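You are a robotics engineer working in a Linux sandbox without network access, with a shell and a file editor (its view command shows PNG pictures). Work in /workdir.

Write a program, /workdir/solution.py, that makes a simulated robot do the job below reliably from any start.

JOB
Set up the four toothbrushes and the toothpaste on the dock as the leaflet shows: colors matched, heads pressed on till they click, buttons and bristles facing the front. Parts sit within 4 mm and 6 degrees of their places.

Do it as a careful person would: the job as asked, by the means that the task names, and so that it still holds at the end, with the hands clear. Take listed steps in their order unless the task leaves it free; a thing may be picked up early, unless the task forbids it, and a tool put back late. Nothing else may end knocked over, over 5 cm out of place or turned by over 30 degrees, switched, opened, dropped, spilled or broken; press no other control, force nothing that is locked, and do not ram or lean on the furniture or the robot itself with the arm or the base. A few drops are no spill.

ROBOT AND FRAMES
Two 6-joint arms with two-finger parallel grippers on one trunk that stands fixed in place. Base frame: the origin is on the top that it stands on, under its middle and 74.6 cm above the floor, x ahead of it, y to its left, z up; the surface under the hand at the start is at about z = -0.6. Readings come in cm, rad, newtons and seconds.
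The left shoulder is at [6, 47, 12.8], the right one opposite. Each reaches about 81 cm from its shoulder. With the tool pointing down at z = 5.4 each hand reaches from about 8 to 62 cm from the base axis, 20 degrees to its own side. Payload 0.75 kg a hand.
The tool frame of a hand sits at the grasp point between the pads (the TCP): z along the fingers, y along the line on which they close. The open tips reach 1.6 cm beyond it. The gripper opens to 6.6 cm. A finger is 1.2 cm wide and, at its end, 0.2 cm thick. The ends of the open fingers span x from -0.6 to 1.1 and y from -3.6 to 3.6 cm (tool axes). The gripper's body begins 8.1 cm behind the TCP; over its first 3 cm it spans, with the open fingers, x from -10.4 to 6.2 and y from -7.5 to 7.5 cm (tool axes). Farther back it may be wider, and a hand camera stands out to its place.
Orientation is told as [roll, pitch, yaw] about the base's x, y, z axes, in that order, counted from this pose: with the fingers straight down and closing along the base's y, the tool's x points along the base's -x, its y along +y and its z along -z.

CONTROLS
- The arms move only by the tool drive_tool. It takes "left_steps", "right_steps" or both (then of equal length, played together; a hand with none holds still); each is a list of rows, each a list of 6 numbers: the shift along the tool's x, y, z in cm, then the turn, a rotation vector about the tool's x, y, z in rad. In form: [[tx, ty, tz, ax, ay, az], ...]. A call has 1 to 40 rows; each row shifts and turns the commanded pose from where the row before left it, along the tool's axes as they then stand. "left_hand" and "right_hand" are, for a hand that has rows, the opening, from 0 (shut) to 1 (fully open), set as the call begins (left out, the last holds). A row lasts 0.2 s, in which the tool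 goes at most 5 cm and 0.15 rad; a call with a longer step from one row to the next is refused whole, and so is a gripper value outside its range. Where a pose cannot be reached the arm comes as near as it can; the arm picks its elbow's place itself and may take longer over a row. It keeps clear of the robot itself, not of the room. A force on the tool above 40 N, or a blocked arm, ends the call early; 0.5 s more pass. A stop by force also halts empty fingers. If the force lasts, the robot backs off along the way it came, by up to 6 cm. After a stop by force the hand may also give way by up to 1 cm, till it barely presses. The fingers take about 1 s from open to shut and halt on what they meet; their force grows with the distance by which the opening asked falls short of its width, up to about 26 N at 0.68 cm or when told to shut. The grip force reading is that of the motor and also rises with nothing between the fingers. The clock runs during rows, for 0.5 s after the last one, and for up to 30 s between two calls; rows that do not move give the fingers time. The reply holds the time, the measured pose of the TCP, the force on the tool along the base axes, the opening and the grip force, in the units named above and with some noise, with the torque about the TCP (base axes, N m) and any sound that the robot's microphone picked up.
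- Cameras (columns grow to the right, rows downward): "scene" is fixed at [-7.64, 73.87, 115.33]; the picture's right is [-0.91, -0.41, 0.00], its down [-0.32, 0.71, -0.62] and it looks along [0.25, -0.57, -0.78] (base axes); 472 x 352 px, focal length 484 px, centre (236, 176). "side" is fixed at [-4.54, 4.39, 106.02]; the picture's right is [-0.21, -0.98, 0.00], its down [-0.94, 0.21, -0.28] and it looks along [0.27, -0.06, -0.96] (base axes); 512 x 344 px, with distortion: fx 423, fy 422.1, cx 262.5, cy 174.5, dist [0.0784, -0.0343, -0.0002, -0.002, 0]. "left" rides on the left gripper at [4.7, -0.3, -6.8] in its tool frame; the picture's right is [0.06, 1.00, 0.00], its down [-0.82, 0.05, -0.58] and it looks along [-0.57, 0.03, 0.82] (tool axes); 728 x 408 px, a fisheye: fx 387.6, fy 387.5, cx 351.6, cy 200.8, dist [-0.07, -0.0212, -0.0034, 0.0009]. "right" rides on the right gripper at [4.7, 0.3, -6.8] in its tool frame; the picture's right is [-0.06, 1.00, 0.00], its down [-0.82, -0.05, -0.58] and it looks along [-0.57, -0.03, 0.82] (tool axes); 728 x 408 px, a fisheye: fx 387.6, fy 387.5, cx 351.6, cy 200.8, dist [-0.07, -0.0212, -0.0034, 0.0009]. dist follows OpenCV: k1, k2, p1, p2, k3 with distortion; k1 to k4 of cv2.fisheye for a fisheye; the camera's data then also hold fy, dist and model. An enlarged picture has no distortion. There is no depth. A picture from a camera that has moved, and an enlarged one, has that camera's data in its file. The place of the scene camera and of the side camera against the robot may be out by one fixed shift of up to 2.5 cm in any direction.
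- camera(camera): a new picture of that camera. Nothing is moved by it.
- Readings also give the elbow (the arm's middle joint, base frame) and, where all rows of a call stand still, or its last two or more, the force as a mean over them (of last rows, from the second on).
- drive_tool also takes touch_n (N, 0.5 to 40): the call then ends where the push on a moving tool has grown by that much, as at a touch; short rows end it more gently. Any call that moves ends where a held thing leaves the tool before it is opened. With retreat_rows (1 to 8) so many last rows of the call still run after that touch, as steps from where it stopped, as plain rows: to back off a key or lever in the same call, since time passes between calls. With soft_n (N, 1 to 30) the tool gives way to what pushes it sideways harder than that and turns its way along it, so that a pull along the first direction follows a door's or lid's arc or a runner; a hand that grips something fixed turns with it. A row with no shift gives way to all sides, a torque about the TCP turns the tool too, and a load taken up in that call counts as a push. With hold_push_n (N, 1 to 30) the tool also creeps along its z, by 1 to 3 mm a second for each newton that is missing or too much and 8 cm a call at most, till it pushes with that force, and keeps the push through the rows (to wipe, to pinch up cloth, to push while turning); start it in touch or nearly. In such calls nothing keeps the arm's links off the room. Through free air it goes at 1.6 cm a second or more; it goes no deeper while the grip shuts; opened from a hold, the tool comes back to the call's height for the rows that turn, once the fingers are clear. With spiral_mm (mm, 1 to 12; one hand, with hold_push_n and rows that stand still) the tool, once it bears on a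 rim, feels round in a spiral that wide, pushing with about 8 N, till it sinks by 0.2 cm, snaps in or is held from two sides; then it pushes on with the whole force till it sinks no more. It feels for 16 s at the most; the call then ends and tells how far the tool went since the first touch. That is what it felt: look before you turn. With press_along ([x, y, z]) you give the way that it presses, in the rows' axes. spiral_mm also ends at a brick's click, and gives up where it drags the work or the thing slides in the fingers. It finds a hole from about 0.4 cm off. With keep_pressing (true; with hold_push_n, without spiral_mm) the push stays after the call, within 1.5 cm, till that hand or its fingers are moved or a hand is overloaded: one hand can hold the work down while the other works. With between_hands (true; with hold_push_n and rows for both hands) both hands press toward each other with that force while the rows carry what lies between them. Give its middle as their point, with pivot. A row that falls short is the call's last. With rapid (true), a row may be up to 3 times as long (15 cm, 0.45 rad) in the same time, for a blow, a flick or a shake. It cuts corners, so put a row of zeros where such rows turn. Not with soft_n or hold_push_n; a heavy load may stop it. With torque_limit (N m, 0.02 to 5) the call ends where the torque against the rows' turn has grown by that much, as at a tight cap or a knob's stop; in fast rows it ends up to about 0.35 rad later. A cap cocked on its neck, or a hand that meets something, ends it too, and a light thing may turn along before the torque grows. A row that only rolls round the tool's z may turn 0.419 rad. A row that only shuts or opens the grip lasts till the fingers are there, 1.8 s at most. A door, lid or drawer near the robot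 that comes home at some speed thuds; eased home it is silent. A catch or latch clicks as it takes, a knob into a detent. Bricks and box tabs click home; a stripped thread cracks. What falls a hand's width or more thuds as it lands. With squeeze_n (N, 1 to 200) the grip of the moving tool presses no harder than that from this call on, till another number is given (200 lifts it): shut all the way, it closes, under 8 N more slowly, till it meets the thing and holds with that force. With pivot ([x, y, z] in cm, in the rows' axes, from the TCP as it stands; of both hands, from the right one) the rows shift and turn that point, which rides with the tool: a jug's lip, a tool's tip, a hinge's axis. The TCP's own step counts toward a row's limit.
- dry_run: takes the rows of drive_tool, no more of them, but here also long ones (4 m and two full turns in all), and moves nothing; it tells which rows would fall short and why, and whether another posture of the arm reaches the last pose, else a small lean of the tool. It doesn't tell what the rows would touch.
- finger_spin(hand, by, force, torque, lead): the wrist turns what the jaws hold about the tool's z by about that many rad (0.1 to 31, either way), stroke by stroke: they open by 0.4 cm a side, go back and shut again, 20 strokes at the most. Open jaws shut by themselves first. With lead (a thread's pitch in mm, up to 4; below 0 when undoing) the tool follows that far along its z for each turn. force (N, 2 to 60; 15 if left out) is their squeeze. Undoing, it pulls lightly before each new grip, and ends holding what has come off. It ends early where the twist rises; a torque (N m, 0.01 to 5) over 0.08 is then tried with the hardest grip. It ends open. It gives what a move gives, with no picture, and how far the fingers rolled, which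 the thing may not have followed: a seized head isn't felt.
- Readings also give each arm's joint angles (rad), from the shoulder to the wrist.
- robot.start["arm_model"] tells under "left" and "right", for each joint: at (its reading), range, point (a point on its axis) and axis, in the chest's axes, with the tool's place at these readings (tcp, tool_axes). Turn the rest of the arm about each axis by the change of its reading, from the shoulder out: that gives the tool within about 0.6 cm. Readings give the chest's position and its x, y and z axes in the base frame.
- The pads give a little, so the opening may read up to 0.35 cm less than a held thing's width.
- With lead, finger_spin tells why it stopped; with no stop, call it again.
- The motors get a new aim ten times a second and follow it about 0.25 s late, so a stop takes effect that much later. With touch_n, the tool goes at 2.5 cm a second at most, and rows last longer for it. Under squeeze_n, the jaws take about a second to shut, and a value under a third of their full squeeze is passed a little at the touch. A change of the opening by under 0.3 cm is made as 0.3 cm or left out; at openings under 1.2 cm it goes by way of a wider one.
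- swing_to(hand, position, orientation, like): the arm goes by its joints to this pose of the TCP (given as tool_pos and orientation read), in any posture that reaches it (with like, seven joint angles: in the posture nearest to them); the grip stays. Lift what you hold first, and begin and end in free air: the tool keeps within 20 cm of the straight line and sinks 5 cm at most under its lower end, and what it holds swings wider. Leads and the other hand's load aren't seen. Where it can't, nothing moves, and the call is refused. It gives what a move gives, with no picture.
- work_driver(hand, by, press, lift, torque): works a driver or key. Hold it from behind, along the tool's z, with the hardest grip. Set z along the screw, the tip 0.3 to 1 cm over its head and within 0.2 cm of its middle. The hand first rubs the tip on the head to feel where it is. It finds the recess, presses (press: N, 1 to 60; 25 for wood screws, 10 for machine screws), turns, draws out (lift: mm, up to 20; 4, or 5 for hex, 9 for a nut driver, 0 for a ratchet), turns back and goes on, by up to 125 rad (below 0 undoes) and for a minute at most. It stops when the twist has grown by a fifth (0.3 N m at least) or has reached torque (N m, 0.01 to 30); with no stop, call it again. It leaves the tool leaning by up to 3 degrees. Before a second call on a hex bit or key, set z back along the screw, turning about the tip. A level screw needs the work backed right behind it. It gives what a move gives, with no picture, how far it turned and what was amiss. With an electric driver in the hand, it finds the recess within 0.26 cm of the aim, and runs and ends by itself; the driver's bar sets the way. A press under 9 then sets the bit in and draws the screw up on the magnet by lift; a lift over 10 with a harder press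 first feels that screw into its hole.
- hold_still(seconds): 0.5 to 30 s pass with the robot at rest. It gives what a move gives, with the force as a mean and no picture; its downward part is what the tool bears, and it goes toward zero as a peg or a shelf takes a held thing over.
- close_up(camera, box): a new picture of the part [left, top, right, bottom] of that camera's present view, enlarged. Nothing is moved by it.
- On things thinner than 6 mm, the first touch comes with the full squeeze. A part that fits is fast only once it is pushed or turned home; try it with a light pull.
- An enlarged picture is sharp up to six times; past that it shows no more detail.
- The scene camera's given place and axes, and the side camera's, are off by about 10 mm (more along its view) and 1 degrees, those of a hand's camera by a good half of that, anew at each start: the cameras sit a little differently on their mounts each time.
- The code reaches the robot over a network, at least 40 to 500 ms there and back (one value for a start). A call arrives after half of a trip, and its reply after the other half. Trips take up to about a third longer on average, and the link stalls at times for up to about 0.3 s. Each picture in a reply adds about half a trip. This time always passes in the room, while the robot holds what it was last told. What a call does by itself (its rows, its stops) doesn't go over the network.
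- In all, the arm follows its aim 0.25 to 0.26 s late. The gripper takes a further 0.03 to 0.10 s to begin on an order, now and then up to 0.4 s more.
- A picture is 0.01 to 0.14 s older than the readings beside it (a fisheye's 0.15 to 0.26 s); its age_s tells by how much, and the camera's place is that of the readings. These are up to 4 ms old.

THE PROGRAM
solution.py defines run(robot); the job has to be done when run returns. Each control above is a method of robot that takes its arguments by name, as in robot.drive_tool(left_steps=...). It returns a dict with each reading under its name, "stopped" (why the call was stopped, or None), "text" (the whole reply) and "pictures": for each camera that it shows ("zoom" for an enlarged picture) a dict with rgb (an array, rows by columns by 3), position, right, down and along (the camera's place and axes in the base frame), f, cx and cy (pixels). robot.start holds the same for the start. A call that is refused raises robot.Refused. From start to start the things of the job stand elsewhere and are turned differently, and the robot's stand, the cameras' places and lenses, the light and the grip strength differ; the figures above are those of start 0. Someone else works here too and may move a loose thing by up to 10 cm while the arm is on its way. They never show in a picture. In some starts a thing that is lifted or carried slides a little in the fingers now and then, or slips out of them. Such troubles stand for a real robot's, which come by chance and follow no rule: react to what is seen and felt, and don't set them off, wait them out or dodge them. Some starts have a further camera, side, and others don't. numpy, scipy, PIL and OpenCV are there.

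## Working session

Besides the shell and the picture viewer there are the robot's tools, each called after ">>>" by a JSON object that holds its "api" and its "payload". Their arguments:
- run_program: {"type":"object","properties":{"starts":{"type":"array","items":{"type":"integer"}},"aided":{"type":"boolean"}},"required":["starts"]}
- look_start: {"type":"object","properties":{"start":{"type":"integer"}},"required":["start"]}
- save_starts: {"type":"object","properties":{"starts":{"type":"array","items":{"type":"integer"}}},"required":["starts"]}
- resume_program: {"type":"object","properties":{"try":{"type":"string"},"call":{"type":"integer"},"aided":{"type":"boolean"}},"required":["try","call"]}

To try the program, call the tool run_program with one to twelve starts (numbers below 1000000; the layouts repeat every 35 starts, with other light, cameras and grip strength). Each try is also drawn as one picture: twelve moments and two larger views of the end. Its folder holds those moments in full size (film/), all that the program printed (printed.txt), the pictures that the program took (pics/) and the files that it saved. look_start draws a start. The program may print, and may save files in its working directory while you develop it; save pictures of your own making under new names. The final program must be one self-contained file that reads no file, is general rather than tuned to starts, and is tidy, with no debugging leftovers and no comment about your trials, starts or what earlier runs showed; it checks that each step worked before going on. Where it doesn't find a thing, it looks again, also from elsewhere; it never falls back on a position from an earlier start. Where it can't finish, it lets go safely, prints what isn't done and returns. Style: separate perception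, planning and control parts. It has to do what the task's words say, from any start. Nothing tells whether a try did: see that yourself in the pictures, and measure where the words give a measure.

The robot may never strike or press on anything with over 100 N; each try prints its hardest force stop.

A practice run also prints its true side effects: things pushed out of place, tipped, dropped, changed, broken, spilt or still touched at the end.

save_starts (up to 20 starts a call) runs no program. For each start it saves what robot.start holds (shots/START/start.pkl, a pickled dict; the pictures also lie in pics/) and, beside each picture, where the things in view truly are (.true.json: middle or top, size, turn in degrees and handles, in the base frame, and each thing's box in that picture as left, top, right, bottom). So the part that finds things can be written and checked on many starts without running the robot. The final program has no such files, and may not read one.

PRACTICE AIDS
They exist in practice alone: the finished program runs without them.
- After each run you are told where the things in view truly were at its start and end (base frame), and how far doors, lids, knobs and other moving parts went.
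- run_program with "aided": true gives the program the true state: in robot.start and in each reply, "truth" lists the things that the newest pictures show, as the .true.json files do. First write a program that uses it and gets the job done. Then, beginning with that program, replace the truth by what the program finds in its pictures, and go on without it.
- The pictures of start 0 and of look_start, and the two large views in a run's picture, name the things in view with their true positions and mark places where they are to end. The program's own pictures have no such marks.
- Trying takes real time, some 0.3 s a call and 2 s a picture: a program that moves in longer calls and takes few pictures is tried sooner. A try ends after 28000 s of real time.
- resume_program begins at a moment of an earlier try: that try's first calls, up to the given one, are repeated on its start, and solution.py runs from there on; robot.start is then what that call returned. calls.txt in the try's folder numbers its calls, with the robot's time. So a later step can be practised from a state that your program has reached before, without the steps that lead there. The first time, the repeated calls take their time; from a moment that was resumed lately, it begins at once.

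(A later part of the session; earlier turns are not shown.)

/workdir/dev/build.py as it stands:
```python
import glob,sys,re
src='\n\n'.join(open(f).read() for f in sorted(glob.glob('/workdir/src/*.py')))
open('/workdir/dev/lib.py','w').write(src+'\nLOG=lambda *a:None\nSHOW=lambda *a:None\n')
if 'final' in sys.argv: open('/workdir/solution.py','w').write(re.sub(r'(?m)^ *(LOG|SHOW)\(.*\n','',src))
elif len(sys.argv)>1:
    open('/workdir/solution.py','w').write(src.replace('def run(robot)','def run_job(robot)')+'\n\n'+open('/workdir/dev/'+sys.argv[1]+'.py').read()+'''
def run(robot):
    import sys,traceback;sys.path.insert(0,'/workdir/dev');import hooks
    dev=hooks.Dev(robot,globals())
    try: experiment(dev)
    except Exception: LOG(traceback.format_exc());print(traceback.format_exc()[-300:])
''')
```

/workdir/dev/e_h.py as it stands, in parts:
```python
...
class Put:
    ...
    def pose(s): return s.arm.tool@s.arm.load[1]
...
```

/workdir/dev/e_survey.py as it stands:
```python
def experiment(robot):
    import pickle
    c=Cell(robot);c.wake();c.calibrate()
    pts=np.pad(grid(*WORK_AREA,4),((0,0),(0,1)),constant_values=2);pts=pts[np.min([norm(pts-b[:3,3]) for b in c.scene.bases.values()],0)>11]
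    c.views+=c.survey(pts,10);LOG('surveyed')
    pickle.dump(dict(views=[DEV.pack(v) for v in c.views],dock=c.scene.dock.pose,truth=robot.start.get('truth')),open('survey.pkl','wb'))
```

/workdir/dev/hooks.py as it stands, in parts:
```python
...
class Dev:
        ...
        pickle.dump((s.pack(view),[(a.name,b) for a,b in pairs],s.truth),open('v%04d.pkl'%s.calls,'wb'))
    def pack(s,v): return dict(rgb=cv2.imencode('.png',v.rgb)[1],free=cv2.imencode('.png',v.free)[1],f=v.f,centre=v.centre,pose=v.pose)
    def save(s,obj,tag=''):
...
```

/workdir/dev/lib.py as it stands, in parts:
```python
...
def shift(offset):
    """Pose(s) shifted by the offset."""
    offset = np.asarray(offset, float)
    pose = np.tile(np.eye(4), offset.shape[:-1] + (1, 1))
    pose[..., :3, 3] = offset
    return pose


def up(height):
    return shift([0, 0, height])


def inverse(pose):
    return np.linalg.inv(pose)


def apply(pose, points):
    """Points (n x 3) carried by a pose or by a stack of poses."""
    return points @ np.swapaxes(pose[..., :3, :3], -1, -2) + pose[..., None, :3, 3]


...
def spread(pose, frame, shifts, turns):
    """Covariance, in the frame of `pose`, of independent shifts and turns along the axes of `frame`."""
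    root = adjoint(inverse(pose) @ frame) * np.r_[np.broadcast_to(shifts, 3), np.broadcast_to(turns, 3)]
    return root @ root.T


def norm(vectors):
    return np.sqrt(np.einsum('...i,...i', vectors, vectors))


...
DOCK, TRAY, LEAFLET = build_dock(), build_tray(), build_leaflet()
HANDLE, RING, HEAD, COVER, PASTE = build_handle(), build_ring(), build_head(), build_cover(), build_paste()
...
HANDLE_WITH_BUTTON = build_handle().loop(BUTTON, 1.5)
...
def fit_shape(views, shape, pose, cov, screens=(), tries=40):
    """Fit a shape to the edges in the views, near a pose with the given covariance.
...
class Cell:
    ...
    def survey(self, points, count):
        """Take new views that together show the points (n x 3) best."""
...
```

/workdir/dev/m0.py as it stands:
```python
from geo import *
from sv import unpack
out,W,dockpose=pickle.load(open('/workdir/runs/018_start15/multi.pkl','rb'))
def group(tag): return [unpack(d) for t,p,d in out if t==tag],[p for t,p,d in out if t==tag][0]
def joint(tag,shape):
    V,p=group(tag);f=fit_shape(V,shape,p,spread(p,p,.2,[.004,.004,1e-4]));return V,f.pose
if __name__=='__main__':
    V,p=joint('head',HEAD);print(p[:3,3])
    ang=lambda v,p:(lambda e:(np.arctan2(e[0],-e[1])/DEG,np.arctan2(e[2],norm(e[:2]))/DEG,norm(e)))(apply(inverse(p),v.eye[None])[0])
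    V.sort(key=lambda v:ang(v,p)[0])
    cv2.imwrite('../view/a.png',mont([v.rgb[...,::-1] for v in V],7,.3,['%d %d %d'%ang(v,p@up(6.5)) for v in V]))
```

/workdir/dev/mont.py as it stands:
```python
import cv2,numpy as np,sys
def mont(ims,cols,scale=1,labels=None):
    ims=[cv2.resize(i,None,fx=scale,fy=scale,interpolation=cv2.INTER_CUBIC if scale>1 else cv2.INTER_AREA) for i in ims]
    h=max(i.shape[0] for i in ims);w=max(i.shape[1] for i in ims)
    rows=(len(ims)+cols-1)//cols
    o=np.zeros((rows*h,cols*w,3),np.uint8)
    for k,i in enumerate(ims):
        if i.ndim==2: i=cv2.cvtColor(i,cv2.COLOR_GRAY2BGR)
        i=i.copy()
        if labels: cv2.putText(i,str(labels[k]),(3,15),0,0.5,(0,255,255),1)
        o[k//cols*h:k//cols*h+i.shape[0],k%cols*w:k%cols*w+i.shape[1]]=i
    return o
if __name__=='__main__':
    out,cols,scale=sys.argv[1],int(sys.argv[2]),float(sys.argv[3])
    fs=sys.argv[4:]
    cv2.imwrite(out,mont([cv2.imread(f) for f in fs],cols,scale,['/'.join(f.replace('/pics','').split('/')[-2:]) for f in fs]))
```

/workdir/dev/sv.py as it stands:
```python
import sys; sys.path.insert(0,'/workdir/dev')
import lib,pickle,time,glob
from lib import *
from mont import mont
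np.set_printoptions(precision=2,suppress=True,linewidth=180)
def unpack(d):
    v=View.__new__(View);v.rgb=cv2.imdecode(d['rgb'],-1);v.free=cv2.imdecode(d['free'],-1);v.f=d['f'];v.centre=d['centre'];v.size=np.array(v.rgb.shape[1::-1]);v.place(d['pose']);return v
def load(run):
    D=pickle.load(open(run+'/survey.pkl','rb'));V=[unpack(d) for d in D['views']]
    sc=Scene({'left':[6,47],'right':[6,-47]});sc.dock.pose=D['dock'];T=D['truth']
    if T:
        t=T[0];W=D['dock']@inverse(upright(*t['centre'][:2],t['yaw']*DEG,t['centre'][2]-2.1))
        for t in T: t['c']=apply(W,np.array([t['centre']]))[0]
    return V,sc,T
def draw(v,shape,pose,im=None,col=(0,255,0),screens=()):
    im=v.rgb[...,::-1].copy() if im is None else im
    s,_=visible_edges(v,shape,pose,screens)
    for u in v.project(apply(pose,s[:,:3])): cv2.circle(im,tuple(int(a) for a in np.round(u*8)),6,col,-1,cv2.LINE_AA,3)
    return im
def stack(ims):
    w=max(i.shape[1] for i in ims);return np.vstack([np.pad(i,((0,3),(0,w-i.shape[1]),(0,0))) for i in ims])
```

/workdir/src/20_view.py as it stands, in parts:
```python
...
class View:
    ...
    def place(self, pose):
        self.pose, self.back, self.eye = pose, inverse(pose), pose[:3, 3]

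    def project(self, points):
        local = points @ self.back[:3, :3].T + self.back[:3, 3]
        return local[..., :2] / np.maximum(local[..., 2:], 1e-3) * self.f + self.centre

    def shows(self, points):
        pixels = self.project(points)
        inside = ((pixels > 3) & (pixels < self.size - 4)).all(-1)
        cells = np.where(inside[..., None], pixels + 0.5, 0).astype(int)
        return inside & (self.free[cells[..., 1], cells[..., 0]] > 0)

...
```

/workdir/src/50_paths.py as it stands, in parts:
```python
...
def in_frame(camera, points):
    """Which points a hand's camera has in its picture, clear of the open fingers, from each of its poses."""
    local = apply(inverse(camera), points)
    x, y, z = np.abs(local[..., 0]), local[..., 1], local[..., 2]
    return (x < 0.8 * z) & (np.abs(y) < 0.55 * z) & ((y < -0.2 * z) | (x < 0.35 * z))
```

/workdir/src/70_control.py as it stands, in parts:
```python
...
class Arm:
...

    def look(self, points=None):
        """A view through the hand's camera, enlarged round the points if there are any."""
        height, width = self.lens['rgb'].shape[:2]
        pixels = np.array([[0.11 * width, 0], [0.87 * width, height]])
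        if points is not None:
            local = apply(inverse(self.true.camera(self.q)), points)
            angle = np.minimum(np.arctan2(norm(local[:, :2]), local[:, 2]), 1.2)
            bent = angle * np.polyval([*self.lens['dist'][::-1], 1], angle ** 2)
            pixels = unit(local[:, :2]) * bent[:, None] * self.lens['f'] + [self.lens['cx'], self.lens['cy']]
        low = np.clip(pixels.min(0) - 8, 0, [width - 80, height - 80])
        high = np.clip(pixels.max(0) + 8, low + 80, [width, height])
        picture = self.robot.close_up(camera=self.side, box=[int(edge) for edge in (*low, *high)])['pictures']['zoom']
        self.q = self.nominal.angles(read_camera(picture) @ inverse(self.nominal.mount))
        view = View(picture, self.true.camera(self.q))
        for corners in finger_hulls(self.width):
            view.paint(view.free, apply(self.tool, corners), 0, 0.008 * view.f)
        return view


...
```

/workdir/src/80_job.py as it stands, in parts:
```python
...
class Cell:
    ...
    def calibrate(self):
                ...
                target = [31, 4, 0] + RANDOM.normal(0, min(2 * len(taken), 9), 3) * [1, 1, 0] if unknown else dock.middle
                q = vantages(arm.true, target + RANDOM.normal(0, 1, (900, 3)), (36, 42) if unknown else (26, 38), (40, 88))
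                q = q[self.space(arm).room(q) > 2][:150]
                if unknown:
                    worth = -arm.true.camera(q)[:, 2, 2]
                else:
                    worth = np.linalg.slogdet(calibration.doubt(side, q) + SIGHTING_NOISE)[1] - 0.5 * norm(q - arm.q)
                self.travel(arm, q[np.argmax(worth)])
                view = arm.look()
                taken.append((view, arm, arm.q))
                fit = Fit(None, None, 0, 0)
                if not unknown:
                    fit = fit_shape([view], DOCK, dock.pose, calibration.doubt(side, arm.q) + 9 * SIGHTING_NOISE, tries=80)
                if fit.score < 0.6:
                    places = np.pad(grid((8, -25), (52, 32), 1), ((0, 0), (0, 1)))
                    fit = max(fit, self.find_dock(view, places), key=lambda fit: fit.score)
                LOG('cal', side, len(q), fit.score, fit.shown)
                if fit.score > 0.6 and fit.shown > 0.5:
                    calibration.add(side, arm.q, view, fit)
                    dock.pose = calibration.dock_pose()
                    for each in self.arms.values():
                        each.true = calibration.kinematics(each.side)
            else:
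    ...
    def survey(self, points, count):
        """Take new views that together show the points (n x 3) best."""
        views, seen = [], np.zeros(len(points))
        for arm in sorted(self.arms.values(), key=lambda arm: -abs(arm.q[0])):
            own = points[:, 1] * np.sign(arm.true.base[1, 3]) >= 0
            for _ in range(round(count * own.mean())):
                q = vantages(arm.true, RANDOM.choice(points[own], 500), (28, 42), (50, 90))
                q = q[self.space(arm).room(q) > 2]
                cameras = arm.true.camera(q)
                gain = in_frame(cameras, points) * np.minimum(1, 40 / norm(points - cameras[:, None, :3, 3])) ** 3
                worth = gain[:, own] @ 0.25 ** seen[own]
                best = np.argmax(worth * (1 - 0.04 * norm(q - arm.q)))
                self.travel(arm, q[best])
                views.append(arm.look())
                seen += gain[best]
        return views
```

View /workdir/view/a.png

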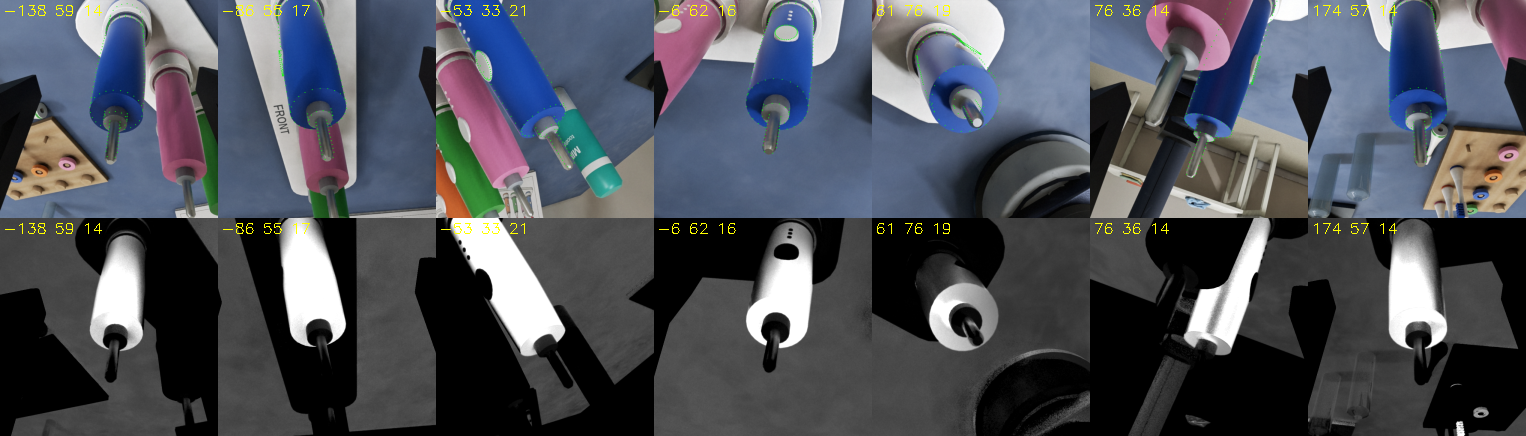

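```bash
cd /workdir
cd dev && cat > m3.py <<'EOF'
from sv import *
ims=[]
for r,ix in (('011_start7',(21,22,23)),('011_start5',(20,21,23))):
    V,sc,T=load('/workdir/runs/'+r)
    for i in ix:
        v=V[i];im=v.rgb[...,::-1].copy()
        for t in T:
            if 'cover' in t['name']: cv2.circle(im,tuple(np.clip(v.project(t['c']),-99,999).astype(int).tolist()),55,(0,255,255),1)
        ims.append(im)
print(v.f)
cv2.imwrite('../view/a.png',mont(ims,3,.7))
EOF
python3 m3.py
```

```text
287.1
```

View /workdir/view/a.png

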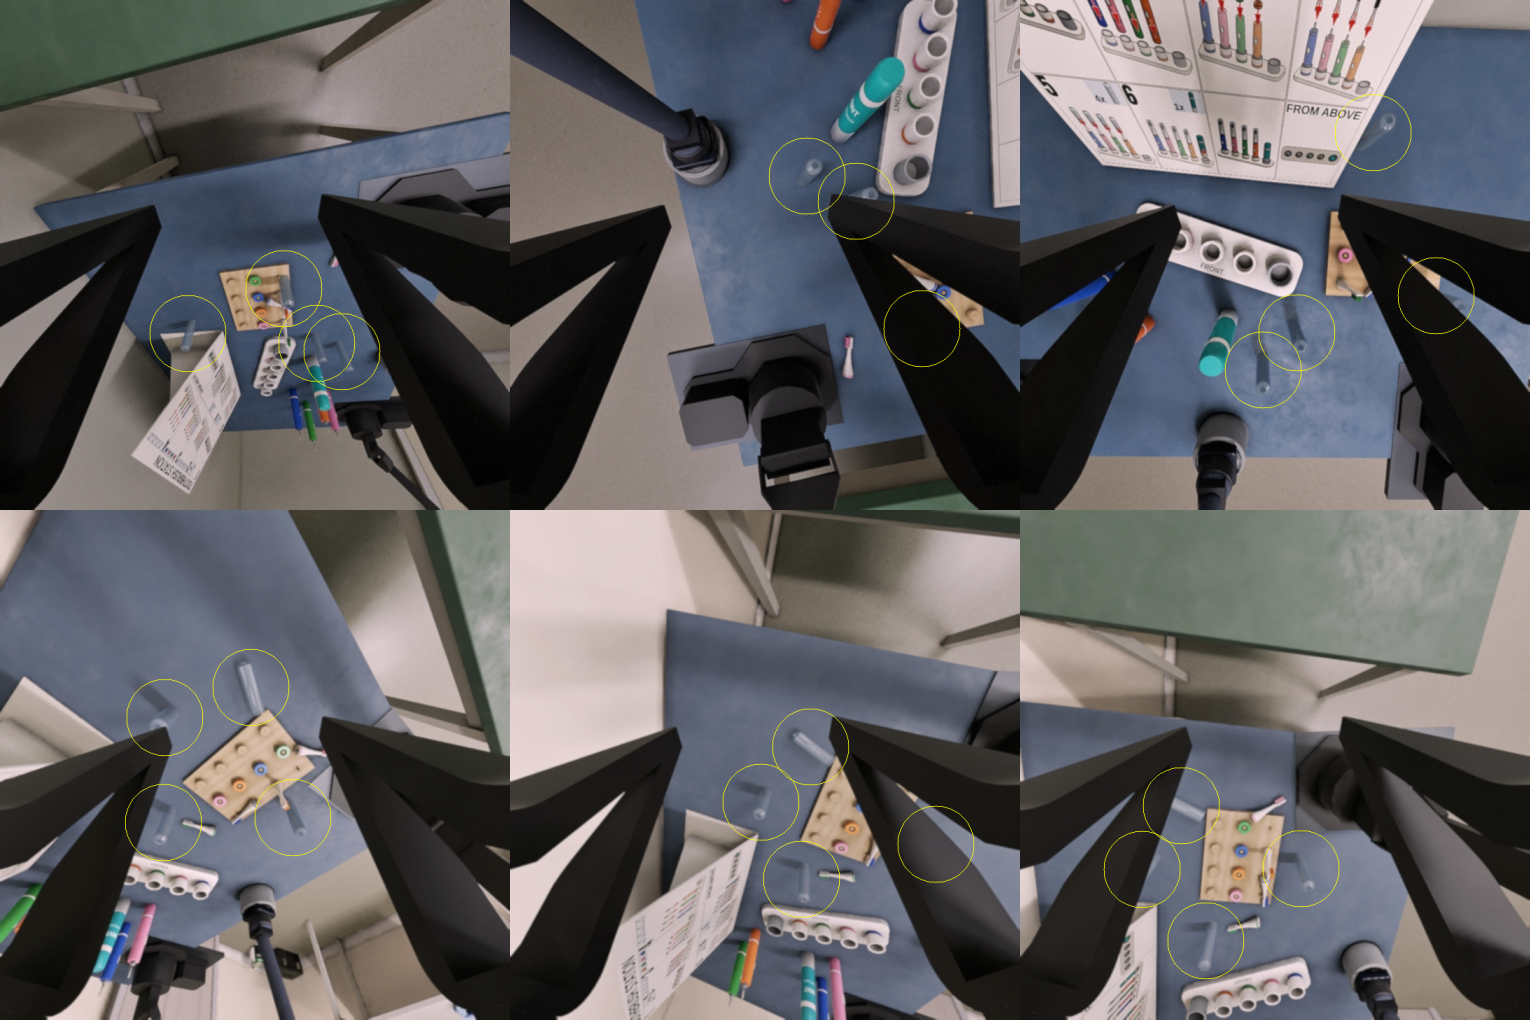

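```bash
cd /workdir/dev && python3 g_fing.py 2>&1 | sed -n '8,12p;21,24p'; cd ..; python3 - <<'EOF'
s=open('src/70_control.py').read()
s=s.replace('''    def look(self, points=None):
        """A view through the hand's camera, enlarged round the points if there are any."""
        height, width = self.lens['rgb'].shape[:2]
        pixels = np.array([[0.11 * width, 0], [0.87 * width, height]])''','''    def look(self, points=None, breadth=0.54):
        """A view through the hand's camera: enlarged round the points, or else a share of its whole breadth."""
        height, width = self.lens['rgb'].shape[:2]
        pixels = np.c_[self.lens['cx'] + np.array([-0.5, 0.5]) * breadth * width, [0, height]]''')
open('src/70_control.py','w').write(s)
s=open('src/50_paths.py').read()
s=s.replace("return (x < 0.8 * z) & (np.abs(y) < 0.55 * z) & ((y < -0.2 * z) | (x < 0.35 * z))","return (x < 0.52 * z) & (np.abs(y) < 0.52 * z) & ((y < -0.28 * z) | (x < 0.42 * z + 0.35 * y))")
open('src/50_paths.py','w').write(s)
s=open('src/80_job.py').read()
s=s.replace("view = arm.look()\n                taken","view = arm.look(breadth=0.74)\n                view.q, view.side = arm.q, side\n                taken").replace("if fit.score < 0.6:\n","if fit.score < 0.7 or len(calibration.sightings[side]) < 3:\n")
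s=s.replace("views.append(arm.look())\n","views.append(arm.look())\n                views[-1].q, views[-1].side = arm.q, arm.side\n").replace("(28, 42), (50, 90)","(28, 42), (50, 80)")
open('src/80_job.py','w').write(s)
s=open('dev/hooks.py').read()
s=s.replace("pose=v.pose)","pose=v.pose,q=getattr(v,'q',None),side=getattr(v,'side',None))");open('dev/hooks.py','w').write(s)
s=open('dev/sv.py').read()
s=s.replace("v.place(d['pose']);","v.place(d['pose']);v.q=d.get('q');v.side=d.get('side');");open('dev/sv.py','w').write(s)
s=open('dev/e_survey.py').read()
s=s.replace("pts,10","pts,18").replace("dock=c.scene","nominal={k:(a.nominal.base[:3,3],a.nominal.mount) for k,a in c.arms.items()},dock=c.scene");open('dev/e_survey.py','w').write(s)
EOF
python3 dev/build.py e_survey
```

```text
(no output)
```

>>> {"api": "run_program", "payload": {"starts": [5,6,7,8,12,20,28,31], "aided": true}}

```text
start 5: the program ran to its end; ended at 217 s after 88 calls; force stops 0; side effects: none; picture: runs/019_start5/film.png
truly, at the start (base frame, cm): charging dock middle [29.6, 5.6, 1.8], turned 13.0 degrees; toothbrush handle middle [24.4, 33.6, 7.2], turned -76.0 degrees; marker ring middle [28.6, -33.5, 1.5], turned -99.0 degrees; head cover middle [39.6, -43.7, 1.0], turned -122.0 degrees; toothbrush handle middle [23.0, 21.2, 7.2], turned -66.0 degrees; marker ring middle [30.3, -22.7, 1.5], turned -99.0 degrees; head cover middle [15.9, -29.8, 3.9], turned -129.0 degrees; toothbrush handle middle [50.6, 27.8, 7.2], turned -129.0 degrees; marker ring middle [27.7, -38.9, 1.5], turned -99.0 degrees; head cover middle [36.7, -13.0, 3.9], turned -125.0 degrees; toothbrush handle middle [47.0, 19.0, 7.2], turned -120.0 degrees; marker ring middle [29.5, -28.1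, 1.5], turned -99.0 degrees; head cover middle [47.5, -31.9, 3.9], turned -95.0 degrees; toothpaste dispenser middle [30.3, 22.8, 6.8], turned -7.0 degrees; brush head middle [24.1, -23.0, 1.3], turned 152.0 degrees; brush head middle [22.4, -42.5, 0.9], turned -110.0 degrees
truly, at the end (base frame, cm): charging dock middle [29.6, 5.6, 1.8], turned 13.0 degrees; toothbrush handle middle [24.4, 33.6, 7.2], turned -76.0 degrees; marker ring middle [28.6, -33.5, 1.5], turned -99.0 degrees; head cover middle [39.6, -43.7, 1.0], turned -122.0 degrees; toothbrush handle middle [23.0, 21.2, 7.2], turned -66.0 degrees; marker ring middle [30.3, -22.7, 1.5], turned -99.0 degrees; head cover middle [15.9, -29.8, 3.9], turned -129.0 degrees; toothbrush handle middle [50.6, 27.8, 7.2], turned -129.0 degrees; marker ring middle [27.7, -38.9, 1.5], turned -99.0 degrees; head cover middle [36.7, -13.0, 3.9], turned -125.0 degrees; toothbrush handle middle [47.0, 19.0, 7.2], turned -120.0 degrees; marker ring middle [29.5, -28.1, 1.5], turned -99.0 degrees; head cover middle [47.5, -31.9, 3.9], turned -95.0 degrees; toothpaste dispenser middle [30.3, 22.8, 6.8], turned -7.0 degrees; brush head middle [24.1, -23.0, 1.3], turned 152.0 degrees; brush head middle [22.4, -42.5, 0.9], turned -110.0 degrees

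start 6: the program ran to its end; ended at 191 s after 87 calls; force stops 0; side effects: none; picture: runs/019_start6/film.png
truly, at the start (base frame, cm): charging dock middle [30.3, -9.9, 1.9], turned -67.0 degrees; toothbrush handle middle [10.6, 9.4, 7.3], turned -70.0 degrees; marker ring middle [37.6, -43.0, 1.6], turned -80.0 degrees; head cover middle [6.8, -29.7, 4.0], turned -158.0 degrees; toothbrush handle middle [15.8, 3.2, 7.3], turned -69.0 degrees; marker ring middle [35.8, -32.1, 1.6], turned -80.0 degrees; head cover middle [52.6, -23.2, 4.0], turned -170.0 degrees; toothbrush handle middle [15.5, 13.4, 7.3], turned -96.0 degrees; marker ring middle [38.6, -48.4, 1.6], turned -80.0 degrees; head cover middle [24.1, -55.9, 4.0], turned 75.0 degrees; toothbrush handle middle [24.7, 19.3, 7.3], turned -118.0 degrees; marker ring middle [36.7, -37.5, 1.6], turned -80.0 degrees; head cover middle [54.4, -45.0, 4.0], turned -174.0 degrees; toothpaste dispenser middle [44.3, -3.3, 6.9], turned -55.0 degrees; brush head middle [32.9, -37.7, 1.4], turned 170.0 degrees; brush head middle [40.7, -59.6, 0.6], turned -1.0 degrees
truly, at the end (base frame, cm): charging dock middle [30.3, -9.9, 1.9], turned -67.0 degrees; toothbrush handle middle [10.6, 9.4, 7.3], turned -70.0 degrees; marker ring middle [37.6, -43.0, 1.6], turned -80.0 degrees; head cover middle [6.8, -29.7, 4.0], turned -158.0 degrees; toothbrush handle middle [15.8, 3.2, 7.3], turned -69.0 degrees; marker ring middle [35.8, -32.1, 1.6], turned -80.0 degrees; head cover middle [52.6, -23.2, 4.0], turned -170.0 degrees; toothbrush handle middle [15.5, 13.4, 7.3], turned -96.0 degrees; marker ring middle [38.6, -48.4, 1.6], turned -80.0 degrees; head cover middle [24.1, -55.9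, 4.0], turned 75.0 degrees; toothbrush handle middle [24.7, 19.3, 7.3], turned -118.0 degrees; marker ring middle [36.7, -37.5, 1.6], turned -80.0 degrees; head cover middle [54.4, -45.0, 4.0], turned -174.0 degrees; toothpaste dispenser middle [44.3, -3.3, 6.9], turned -55.0 degrees; brush head middle [32.9, -37.7, 1.4], turned 170.0 degrees; brush head middle [40.7, -59.6, 0.6], turned -1.0 degrees

start 7: the program ran to its end; ended at 190 s after 87 calls; force stops 0; side effects: none; picture: runs/019_start7/film.png
truly, at the start (base frame, cm): charging dock middle [39.3, 0.7, 2.0], turned -108.0 degrees; toothbrush handle middle [33.6, 21.1, 7.4], turned -120.0 degrees; marker ring middle [38.8, -33.9, 1.6], turned -91.0 degrees; head cover middle [17.6, -8.1, 4.1], turned -17.0 degrees; toothbrush handle middle [21.0, 23.6, 7.4], turned -100.0 degrees; marker ring middle [39.0, -22.9, 1.6], turned -91.0 degrees; head cover middle [59.3, -25.4, 4.1], turned 167.0 degrees; toothbrush handle middle [28.8, 33.8, 7.4], turned -110.0 degrees; marker ring middle [38.7, -39.4, 1.6], turned -91.0 degrees; head cover middle [32.2, -38.1, 4.9], turned 138.0 degrees; toothbrush handle middle [24.8, 14.9, 7.4], turned -77.0 degrees; marker ring middle [38.9, -28.4, 1.6], turned -91.0 degrees; head cover middle [24.9, -14.0, 4.1], turned 145.0 degrees; toothpaste dispenser middle [26.0, -1.2, 7.0], turned -88.0 degrees; brush head middle [34.0, -30.0, 1.4], turned -154.0 degrees; brush head middle [20.0, -43.3, 0.6], turned 140.0 degrees
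truly, at the end (base frame, cm): charging dock middle [39.3, 0.7, 2.0], turned -108.0 degrees; toothbrush handle middle [33.6, 21.1, 7.4], turned -120.0 degrees; marker ring middle [38.8, -33.9, 1.6], turned -91.0 degrees; head cover middle [17.6, -8.1, 4.1], turned -17.0 degrees; toothbrush handle middle [21.0, 23.6, 7.4], turned -100.0 degrees; marker ring middle [39.0, -22.9, 1.6], turned -91.0 degrees; head cover middle [59.3, -25.4, 4.1], turned 167.0 degrees; toothbrush handle middle [28.8, 33.8, 7.4], turned -110.0 degrees; marker ring middle [38.7, -39.4, 1.6], turned -91.0 degrees; head cover middle [32.2, -38.1, 4.9], turned 138.0 degrees; toothbrush handle middle [24.8, 14.9, 7.4], turned -77.0 degrees; marker ring middle [38.9, -28.4, 1.6], turned -91.0 degrees; head cover middle [24.9, -14.0, 4.1], turned 145.0 degrees; toothpaste dispenser middle [26.0, -1.2, 7.0], turned -88.0 degrees; brush head middle [34.0, -30.0, 1.4], turned -154.0 degrees; brush head middle [20.0, -43.3, 0.6], turned 140.0 degrees

start 8: the program ran to its end; ended at 197 s after 88 calls; force stops 0; side effects: none; picture: runs/019_start8/film.png
truly, at the start (base frame, cm): charging dock middle [18.9, 11.2, 1.8], turned 109.0 degrees; toothbrush handle middle [0.2, 30.0, 7.2], turned -100.0 degrees; marker ring middle [34.3, -22.3, 1.4], turned -80.0 degrees; head cover middle [10.1, -0.1, 3.9], turned 1.0 degrees; toothbrush handle middle [2.4, 19.4, 7.2], turned -40.0 degrees; marker ring middle [32.5, -11.4, 1.4], turned -80.0 degrees; head cover middle [40.4, -24.5, 4.7], turned -173.0 degrees; toothbrush handle middle [14.8, 32.5, 7.2], turned -66.0 degrees; marker ring middle [35.2, -27.7, 1.4], turned -80.0 degrees; head cover middle [21.1, -25.8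, 3.9], turned -158.0 degrees; toothbrush handle middle [6.7, 32.2, 7.2], turned -67.0 degrees; marker ring middle [33.4, -16.9, 1.4], turned -80.0 degrees; head cover middle [33.1, 1.4, 3.9], turned -145.0 degrees; toothpaste dispenser middle [4.8, 13.8, 6.8], turned -86.0 degrees; brush head middle [28.0, -17.8, 4.3], turned -80.0 degrees; brush head middle [21.2, -31.8, 0.4], turned 46.0 degrees
truly, at the end (base frame, cm): charging dock middle [18.9, 11.2, 1.8], turned 109.0 degrees; toothbrush handle middle [0.2, 30.0, 7.2], turned -100.0 degrees; marker ring middle [34.3, -22.3, 1.4], turned -80.0 degrees; head cover middle [10.1, -0.1, 3.9], turned 1.0 degrees; toothbrush handle middle [2.4, 19.4, 7.2], turned -40.0 degrees; marker ring middle [32.5, -11.4, 1.4], turned -80.0 degrees; head cover middle [40.4, -24.5, 4.7], turned -173.0 degrees; toothbrush handle middle [14.8, 32.5, 7.2], turned -66.0 degrees; marker ring middle [35.2, -27.7, 1.4], turned -80.0 degrees; head cover middle [21.1, -25.8, 3.9], turned -158.0 degrees; toothbrush handle middle [6.7, 32.2, 7.2], turned -67.0 degrees; marker ring middle [33.4, -16.9, 1.4], turned -80.0 degrees; head cover middle [33.1, 1.4, 3.9], turned -145.0 degrees; toothpaste dispenser middle [4.8, 13.8, 6.8], turned -86.0 degrees; brush head middle [28.0, -17.8, 4.3], turned -80.0 degrees; brush head middle [21.2, -31.8, 0.4], turned 46.0 degrees

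start 12: the program ran to its end; ended at 197 s after 87 calls; force stops 0; side effects: none; picture: runs/019_start12/film.png
truly, at the start (base frame, cm): charging dock middle [23.7, 4.2, 1.2], turned -47.0 degrees; toothbrush handle middle [34.0, 23.0, 6.6], turned -140.0 degrees; marker ring middle [19.8, -29.3, 0.9], turned -103.0 degrees; head cover middle [5.2, -21.0, 3.3], turned 141.0 degrees; toothbrush handle middle [29.1, 32.4, 6.6], turned -78.0 degrees; marker ring middle [22.3, -18.6, 0.9], turned -103.0 degrees; head cover middle [47.3, -29.1, 3.3], turned -44.0 degrees; toothbrush handle middle [44.4, 27.1, 6.6], turned -75.0 degrees; marker ring middle [18.5, -34.7, 0.9], turned -103.0 degrees; head cover middle [34.3, -26.5, 3.3], turned 98.0 degrees; toothbrush handle middle [42.0, 17.6, 6.6], turned -91.0 degrees; marker ring middle [21.0, -24.0, 0.9], turned -103.0 degrees; head cover middle [22.3, -11.9, 3.3], turned 130.0 degrees; toothpaste dispenser middle [31.0, 40.2, 6.2], turned -95.0 degrees; brush head middle [17.1, -21.3, 0.7], turned -12.0 degrees; brush head middle [13.1, -33.4, 3.7], turned -103.0 degrees
truly, at the end (base frame, cm): charging dock middle [23.7, 4.2, 1.2], turned -47.0 degrees; toothbrush handle middle [34.0, 23.0, 6.6], turned -140.0 degrees; marker ring middle [19.8, -29.3, 0.9], turned -103.0 degrees; head cover middle [5.2, -21.0, 3.3], turned 141.0 degrees; toothbrush handle middle [29.1, 32.4, 6.6], turned -78.0 degrees; marker ring middle [22.3, -18.6, 0.9], turned -103.0 degrees; head cover middle [47.3, -29.1, 3.3], turned -44.0 degrees; toothbrush handle middle [44.4, 27.1, 6.6], turned -75.0 degrees; marker ring middle [18.5, -34.7, 0.9], turned -103.0 degrees; head cover middle [34.3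, -26.5, 3.3], turned 98.0 degrees; toothbrush handle middle [42.0, 17.6, 6.6], turned -91.0 degrees; marker ring middle [21.0, -24.0, 0.9], turned -103.0 degrees; head cover middle [22.3, -11.9, 3.3], turned 130.0 degrees; toothpaste dispenser middle [31.0, 40.2, 6.2], turned -95.0 degrees; brush head middle [17.1, -21.3, 0.7], turned -12.0 degrees; brush head middle [13.1, -33.4, 3.7], turned -103.0 degrees

start 20: the program ran to its end; ended at 181 s after 87 calls; force stops 0; side effects: none; picture: runs/019_start20/film.png
truly, at the start (base frame, cm): charging dock middle [35.5, 10.6, 1.9], turned -94.0 degrees; toothbrush handle middle [30.5, 40.2, 7.3], turned -126.0 degrees; marker ring middle [21.8, -21.8, 1.6], turned -92.0 degrees; head cover middle [48.3, 3.6, 4.0], turned -151.0 degrees; toothbrush handle middle [19.6, 21.9, 7.3], turned -130.0 degrees; marker ring middle [22.1, -10.8, 1.6], turned -92.0 degrees; head cover middle [44.0, -10.4, 4.0], turned -103.0 degrees; toothbrush handle middle [46.5, 27.9, 7.3], turned -97.0 degrees; marker ring middle [21.6, -27.3, 1.6], turned -92.0 degrees; head cover middle [39.5, -19.4, 4.0], turned -16.0 degrees; toothbrush handle middle [35.1, 33.3, 7.3], turned -130.0 degrees; marker ring middle [22.0, -16.3, 1.6], turned -92.0 degrees; head cover middle [21.1, -35.4, 4.0], turned -3.0 degrees; toothpaste dispenser middle [43.5, 46.2, 6.9], turned 54.0 degrees; brush head middle [15.7, -13.3, 1.4], turned 151.0 degrees; brush head middle [16.1, -27.1, 4.4], turned -92.0 degrees
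truly, at the end (base frame, cm): charging dock middle [35.5, 10.6, 1.9], turned -94.0 degrees; toothbrush handle middle [30.5, 40.2, 7.3], turned -126.0 degrees; marker ring middle [21.8, -21.8, 1.6], turned -92.0 degrees; head cover middle [48.3, 3.6, 4.0], turned -151.0 degrees; toothbrush handle middle [19.6, 21.9, 7.3], turned -130.0 degrees; marker ring middle [22.1, -10.8, 1.6], turned -92.0 degrees; head cover middle [44.0, -10.4, 4.0], turned -103.0 degrees; toothbrush handle middle [46.5, 27.9, 7.3], turned -97.0 degrees; marker ring middle [21.6, -27.3, 1.6], turned -92.0 degrees; head cover middle [39.5, -19.4, 4.0], turned -16.0 degrees; toothbrush handle middle [35.1, 33.3, 7.3], turned -130.0 degrees; marker ring middle [22.0, -16.3, 1.6], turned -92.0 degrees; head cover middle [21.1, -35.4, 4.0], turned -3.0 degrees; toothpaste dispenser middle [43.5, 46.2, 6.9], turned 54.0 degrees; brush head middle [15.7, -13.3, 1.4], turned 151.0 degrees; brush head middle [16.1, -27.1, 4.4], turned -92.0 degrees

start 28: the program ran to its end; ended at 98 s after 57 calls; force stops 0; side effects: none; picture: runs/019_start28/film.png
truly, at the start (base frame, cm): charging dock middle [34.5, 1.4, 1.7], turned -101.0 degrees; toothbrush handle middle [24.2, 26.7, 7.1], turned -129.0 degrees; marker ring middle [26.3, -30.5, 1.3], turned -101.0 degrees; head cover middle [27.9, 12.8, 3.8], turned -14.0 degrees; toothbrush handle middle [32.7, 23.0, 7.1], turned -113.0 degrees; marker ring middle [28.3, -19.7, 1.3], turned -101.0 degrees; head cover middle [40.4, -13.8, 3.8], turned -11.0 degrees; toothbrush handle middle [53.9, 33.4, 7.1], turned -123.0 degrees; marker ring middle [25.2, -35.9, 1.3], turned -101.0 degrees; head cover middle [12.3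, -9.5, 3.8], turned -156.0 degrees; toothbrush handle middle [45.5, 14.9, 7.1], turned -78.0 degrees; marker ring middle [27.3, -25.1, 1.3], turned -101.0 degrees; head cover middle [40.3, -23.4, 3.8], turned -117.0 degrees; toothpaste dispenser middle [17.3, 20.6, 6.7], turned -163.0 degrees; brush head middle [21.1, -25.2, 1.1], turned -175.0 degrees; brush head middle [19.8, -34.9, 4.2], turned -101.0 degrees
truly, at the end (base frame, cm): charging dock middle [34.5, 1.4, 1.7], turned -101.0 degrees; toothbrush handle middle [24.2, 26.7, 7.1], turned -129.0 degrees; marker ring middle [26.3, -30.5, 1.3], turned -101.0 degrees; head cover middle [27.9, 12.8, 3.8], turned -14.0 degrees; toothbrush handle middle [32.7, 23.0, 7.1], turned -113.0 degrees; marker ring middle [28.3, -19.7, 1.3], turned -101.0 degrees; head cover middle [40.4, -13.8, 3.8], turned -11.0 degrees; toothbrush handle middle [53.9, 33.4, 7.1], turned -123.0 degrees; marker ring middle [25.2, -35.9, 1.3], turned -101.0 degrees; head cover middle [12.3, -9.5, 3.8], turned -156.0 degrees; toothbrush handle middle [45.5, 14.9, 7.1], turned -78.0 degrees; marker ring middle [27.3, -25.1, 1.3], turned -101.0 degrees; head cover middle [40.3, -23.4, 3.8], turned -117.0 degrees; toothpaste dispenser middle [17.3, 20.6, 6.7], turned -163.0 degrees; brush head middle [21.1, -25.2, 1.1], turned -175.0 degrees; brush head middle [19.8, -34.9, 4.2], turned -101.0 degrees
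 return _wrapfunc(a, 'argmax', axis=axis, out=out, **kwds)
    return bound(*args, **kwds)
ValueError: attempt to get argmax of an empty sequence

start 31: the program ran to its end; ended at 96 s after 41 calls; force stops 0; side effects: none; picture: runs/019_start31/film.png
truly, at the start (base frame, cm): charging dock middle [34.0, 15.8, 1.7], turned -78.0 degrees; toothbrush handle middle [18.0, 27.0, 7.1], turned -81.0 degrees; marker ring middle [37.7, -21.5, 1.3], turned -64.0 degrees; head cover middle [48.8, -4.7, 3.8], turned -126.0 degrees; toothbrush handle middle [25.3, 35.7, 7.1], turned -104.0 degrees; marker ring middle [32.9, -11.6, 1.3], turned -64.0 degrees; head cover middle [43.7, 8.5, 3.8], turned -82.0 degrees; toothbrush handle middle [30.7, 46.6, 7.1], turned -108.0 degrees; marker ring middle [40.1, -26.4, 1.3], turned -64.0 degrees; head cover middle [26.1, 1.2, 3.8], turned 55.0 degrees; toothbrush handle middle [41.0, 27.9, 7.1], turned -88.0 degrees; marker ring middle [35.3, -16.5, 1.3], turned -64.0 degrees; head cover middle [50.4, 1.7, 3.8], turned -88.0 degrees; toothpaste dispenser middle [9.8, 13.8, 6.7], turned -117.0 degrees; brush head middle [27.7, -12.7, 1.0], turned 113.0 degrees; brush head middle [35.2, -28.8, 4.2], turned -64.0 degrees
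truly, at the end (base frame, cm): charging dock middle [34.0, 15.8, 1.7], turned -78.0 degrees; toothbrush handle middle [18.0, 27.0, 7.1], turned -81.0 degrees; marker ring middle [37.7, -21.5, 1.3], turned -64.0 degrees; head cover middle [48.8, -4.7, 3.8], turned -126.0 degrees; toothbrush handle middle [25.3, 35.7, 7.1], turned -104.0 degrees; marker ring middle [32.9, -11.6, 1.3], turned -64.0 degrees; head cover middle [43.7, 8.5, 3.8], turned -82.0 degrees; toothbrush handle middle [30.7, 46.6, 7.1], turned -108.0 degrees; marker ring middle [40.1, -26.4, 1.3], turned -64.0 degrees; head cover middle [26.1, 1.2, 3.8], turned 55.0 degrees; toothbrush handle middle [41.0, 27.9, 7.1], turned -88.0 degrees; marker ring middle [35.3, -16.5, 1.3], turned -64.0 degrees; head cover middle [50.4, 1.7, 3.8], turned -88.0 degrees; toothpaste dispenser middle [9.8, 13.8, 6.7], turned -117.0 degrees; brush head middle [27.7, -12.7, 1.0], turned 113.0 degrees; brush head middle [35.2, -28.8, 4.2], turned -64.0 degrees
 return _wrapfunc(a, 'argmax', axis=axis, out=out, **kwds)
    return bound(*args, **kwds)
ValueError: attempt to get argmax of an empty sequence
```

```bash
cd /workdir && for s in 28 31; do grep -E "cal |state" runs/019_start$s/log.txt | awk '{printf "%s %s/%s/%s; ", substr($5,1,1),$6,$7,$8}'; echo; done; grep -A1 state runs/019_start28/log.txt | cut -c1-220; cd dev; timeout 100 python3 g_fing.py 2>&1 | tail -3; python3 mont.py ../view/a.png 6 .3 $(ls ../runs/019_start28/pics/*zoom*.png | sed -n '1,3p;11,13p') $(ls ../runs/019_start31/pics/*zoom*.png | sed -n '1,3p;11,13p')
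```

```text
l 150/0.772/0.751; l 44/0.887/1.0; l 95/0.755/0.628; l 109/0.374/0.849; l 113/0.198/0.58; l 115/0.311/0.807; l 93/0.187/0.964; l 110/0.221/0.991; l 112/0.138/0.965; l 103/0.15/1.0; l 100/0.308/0.786; l 98/0.29/0.8; l 95/0.183/0.584; l 102/0.147/0.908; l 107/0.299/0.801; l 83/0.417/0.651; l 82/0.176/0.718; l 109/0.235/1.0; l 108/0.13/0.713; l 104/0.114/0.613; l 95/0.138/1.0; l 110/0.124/0.731; l 96/0.888/0.522; l 150/0.89/0.952; l 150/0.66/1.0; 
l 150/0.489/0.876; l 150/0.889/1.0; l 150/0.896/1.0; l 150/0.751/0.98; l 150/0.782/0.807; l 150/0.882/0.914; l 150/0.897/1.0; l 150/0.873/0.957; l 150/0.899/1.0; l 150/0.895/1.0; l 150/0.881/1.0; r 7/0.81/1.0; r 4/0.819/0.96; r 9/0.808/0.981; r 5/0.839/0.9; r 4/0.797/1.0; 
  File "/workdir/dev/g_fing.py", line 4, in make
    s=Shape()
TypeError: Shape.__init__() missing 1 required positional argument: 'name'
```

View /workdir/view/a.png

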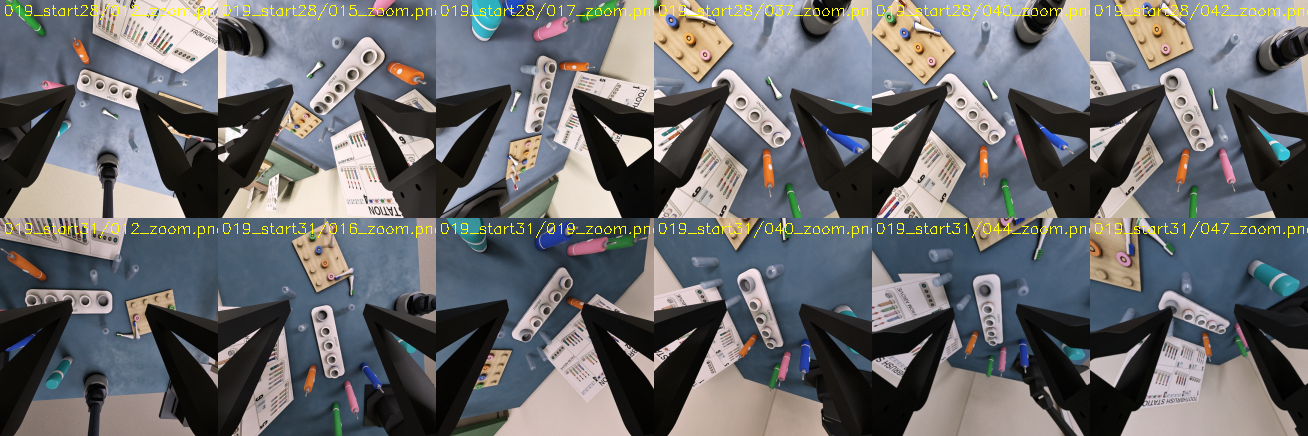

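```bash
cd /workdir/dev && sed -i "s/s=Shape()/s=Shape('f')/" g_fing.py && timeout 300 python3 g_fing.py 2>&1 | sed -n '8,12p;21,24p'; cat > c4.py <<'EOF'
from sv import *
R={}
for run in sorted(glob.glob('/workdir/runs/019_*/survey.pkl')):
    run=run[:-11];V,sc,T=load(run);D=pickle.load(open(run+'/survey.pkl','rb'));cal=[];ev=[]
    for v in V:
        if v.f<450:
            f=fit_shape([v],DOCK,sc.dock.pose,spread(sc.dock.pose,sc.dock.pose,.2,.006))
            if f.score>.7 and f.shown>.5: cal.append((v.side,v.q,v.back@f.pose,f.cov))
        else:
            for t in T:
                sh={'toothbrush handle':HANDLE,'marker ring':RING,'toothpaste dispenser':PASTE,'head cover':COVER}.get(t['name'])
                if sh and not t['tilt'] and v.shows(t['c']) and norm(t['c']-v.eye)<45:
                    p=shift(t['c'])@up(-sh.height/2);f=fit_shape([v],sh,p,spread(p,p,.35,1e-3))
                    if f.score>.68 and f.shown>.6: ev.append((v.side,v.q,(v.back@f.pose@up(sh.height/2))[:3,3],apply(inverse(sc.dock.pose),t['c'][None])[0]))
    R[run]=dict(cal=cal,ev=ev,nom=D['nominal'],dock=sc.dock.pose,z=T[0]['centre'][2]-1.5);print(run,len(cal),len(ev))
pickle.dump(R,open('c4.pkl','wb'))
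EOF
python3 c4.py
```

```text
1.5866327 {'y': 0.042, 't': 0.179, 'z': 1.718, 'zb': 1.551, 'yb': -0.061, 'xf': 0.767, 'xb': -0.137, 'so': 0.246, 'sb': 0.376, 'si': 0.109}
0.86 [-0.029  0.005  0.044 -0.002  0.003  0.004]
0.82 [-0.06   0.027  0.056 -0.003  0.002  0.006]
0.93 [ 0.009 -0.031  0.012  0.002  0.    -0.004]
0.95 [ 0.129  0.03  -0.095  0.     0.    -0.002]
0.88 [-0.039  0.003 -0.097  0.     0.003  0.001]
0.89 [ 0.107  0.005 -0.012 -0.     0.002  0.001]
0.95 [-0.044  0.049  0.06  -0.    -0.001 -0.   ]
0.87 [-0.063 -0.021  0.076 -0.002  0.     0.003]
/workdir/runs/019_start12 20 27
/workdir/runs/019_start20 20 31
/workdir/runs/019_start5 20 24
/workdir/runs/019_start6 20 26
/workdir/runs/019_start7 20 26
/workdir/runs/019_start8 20 24
```

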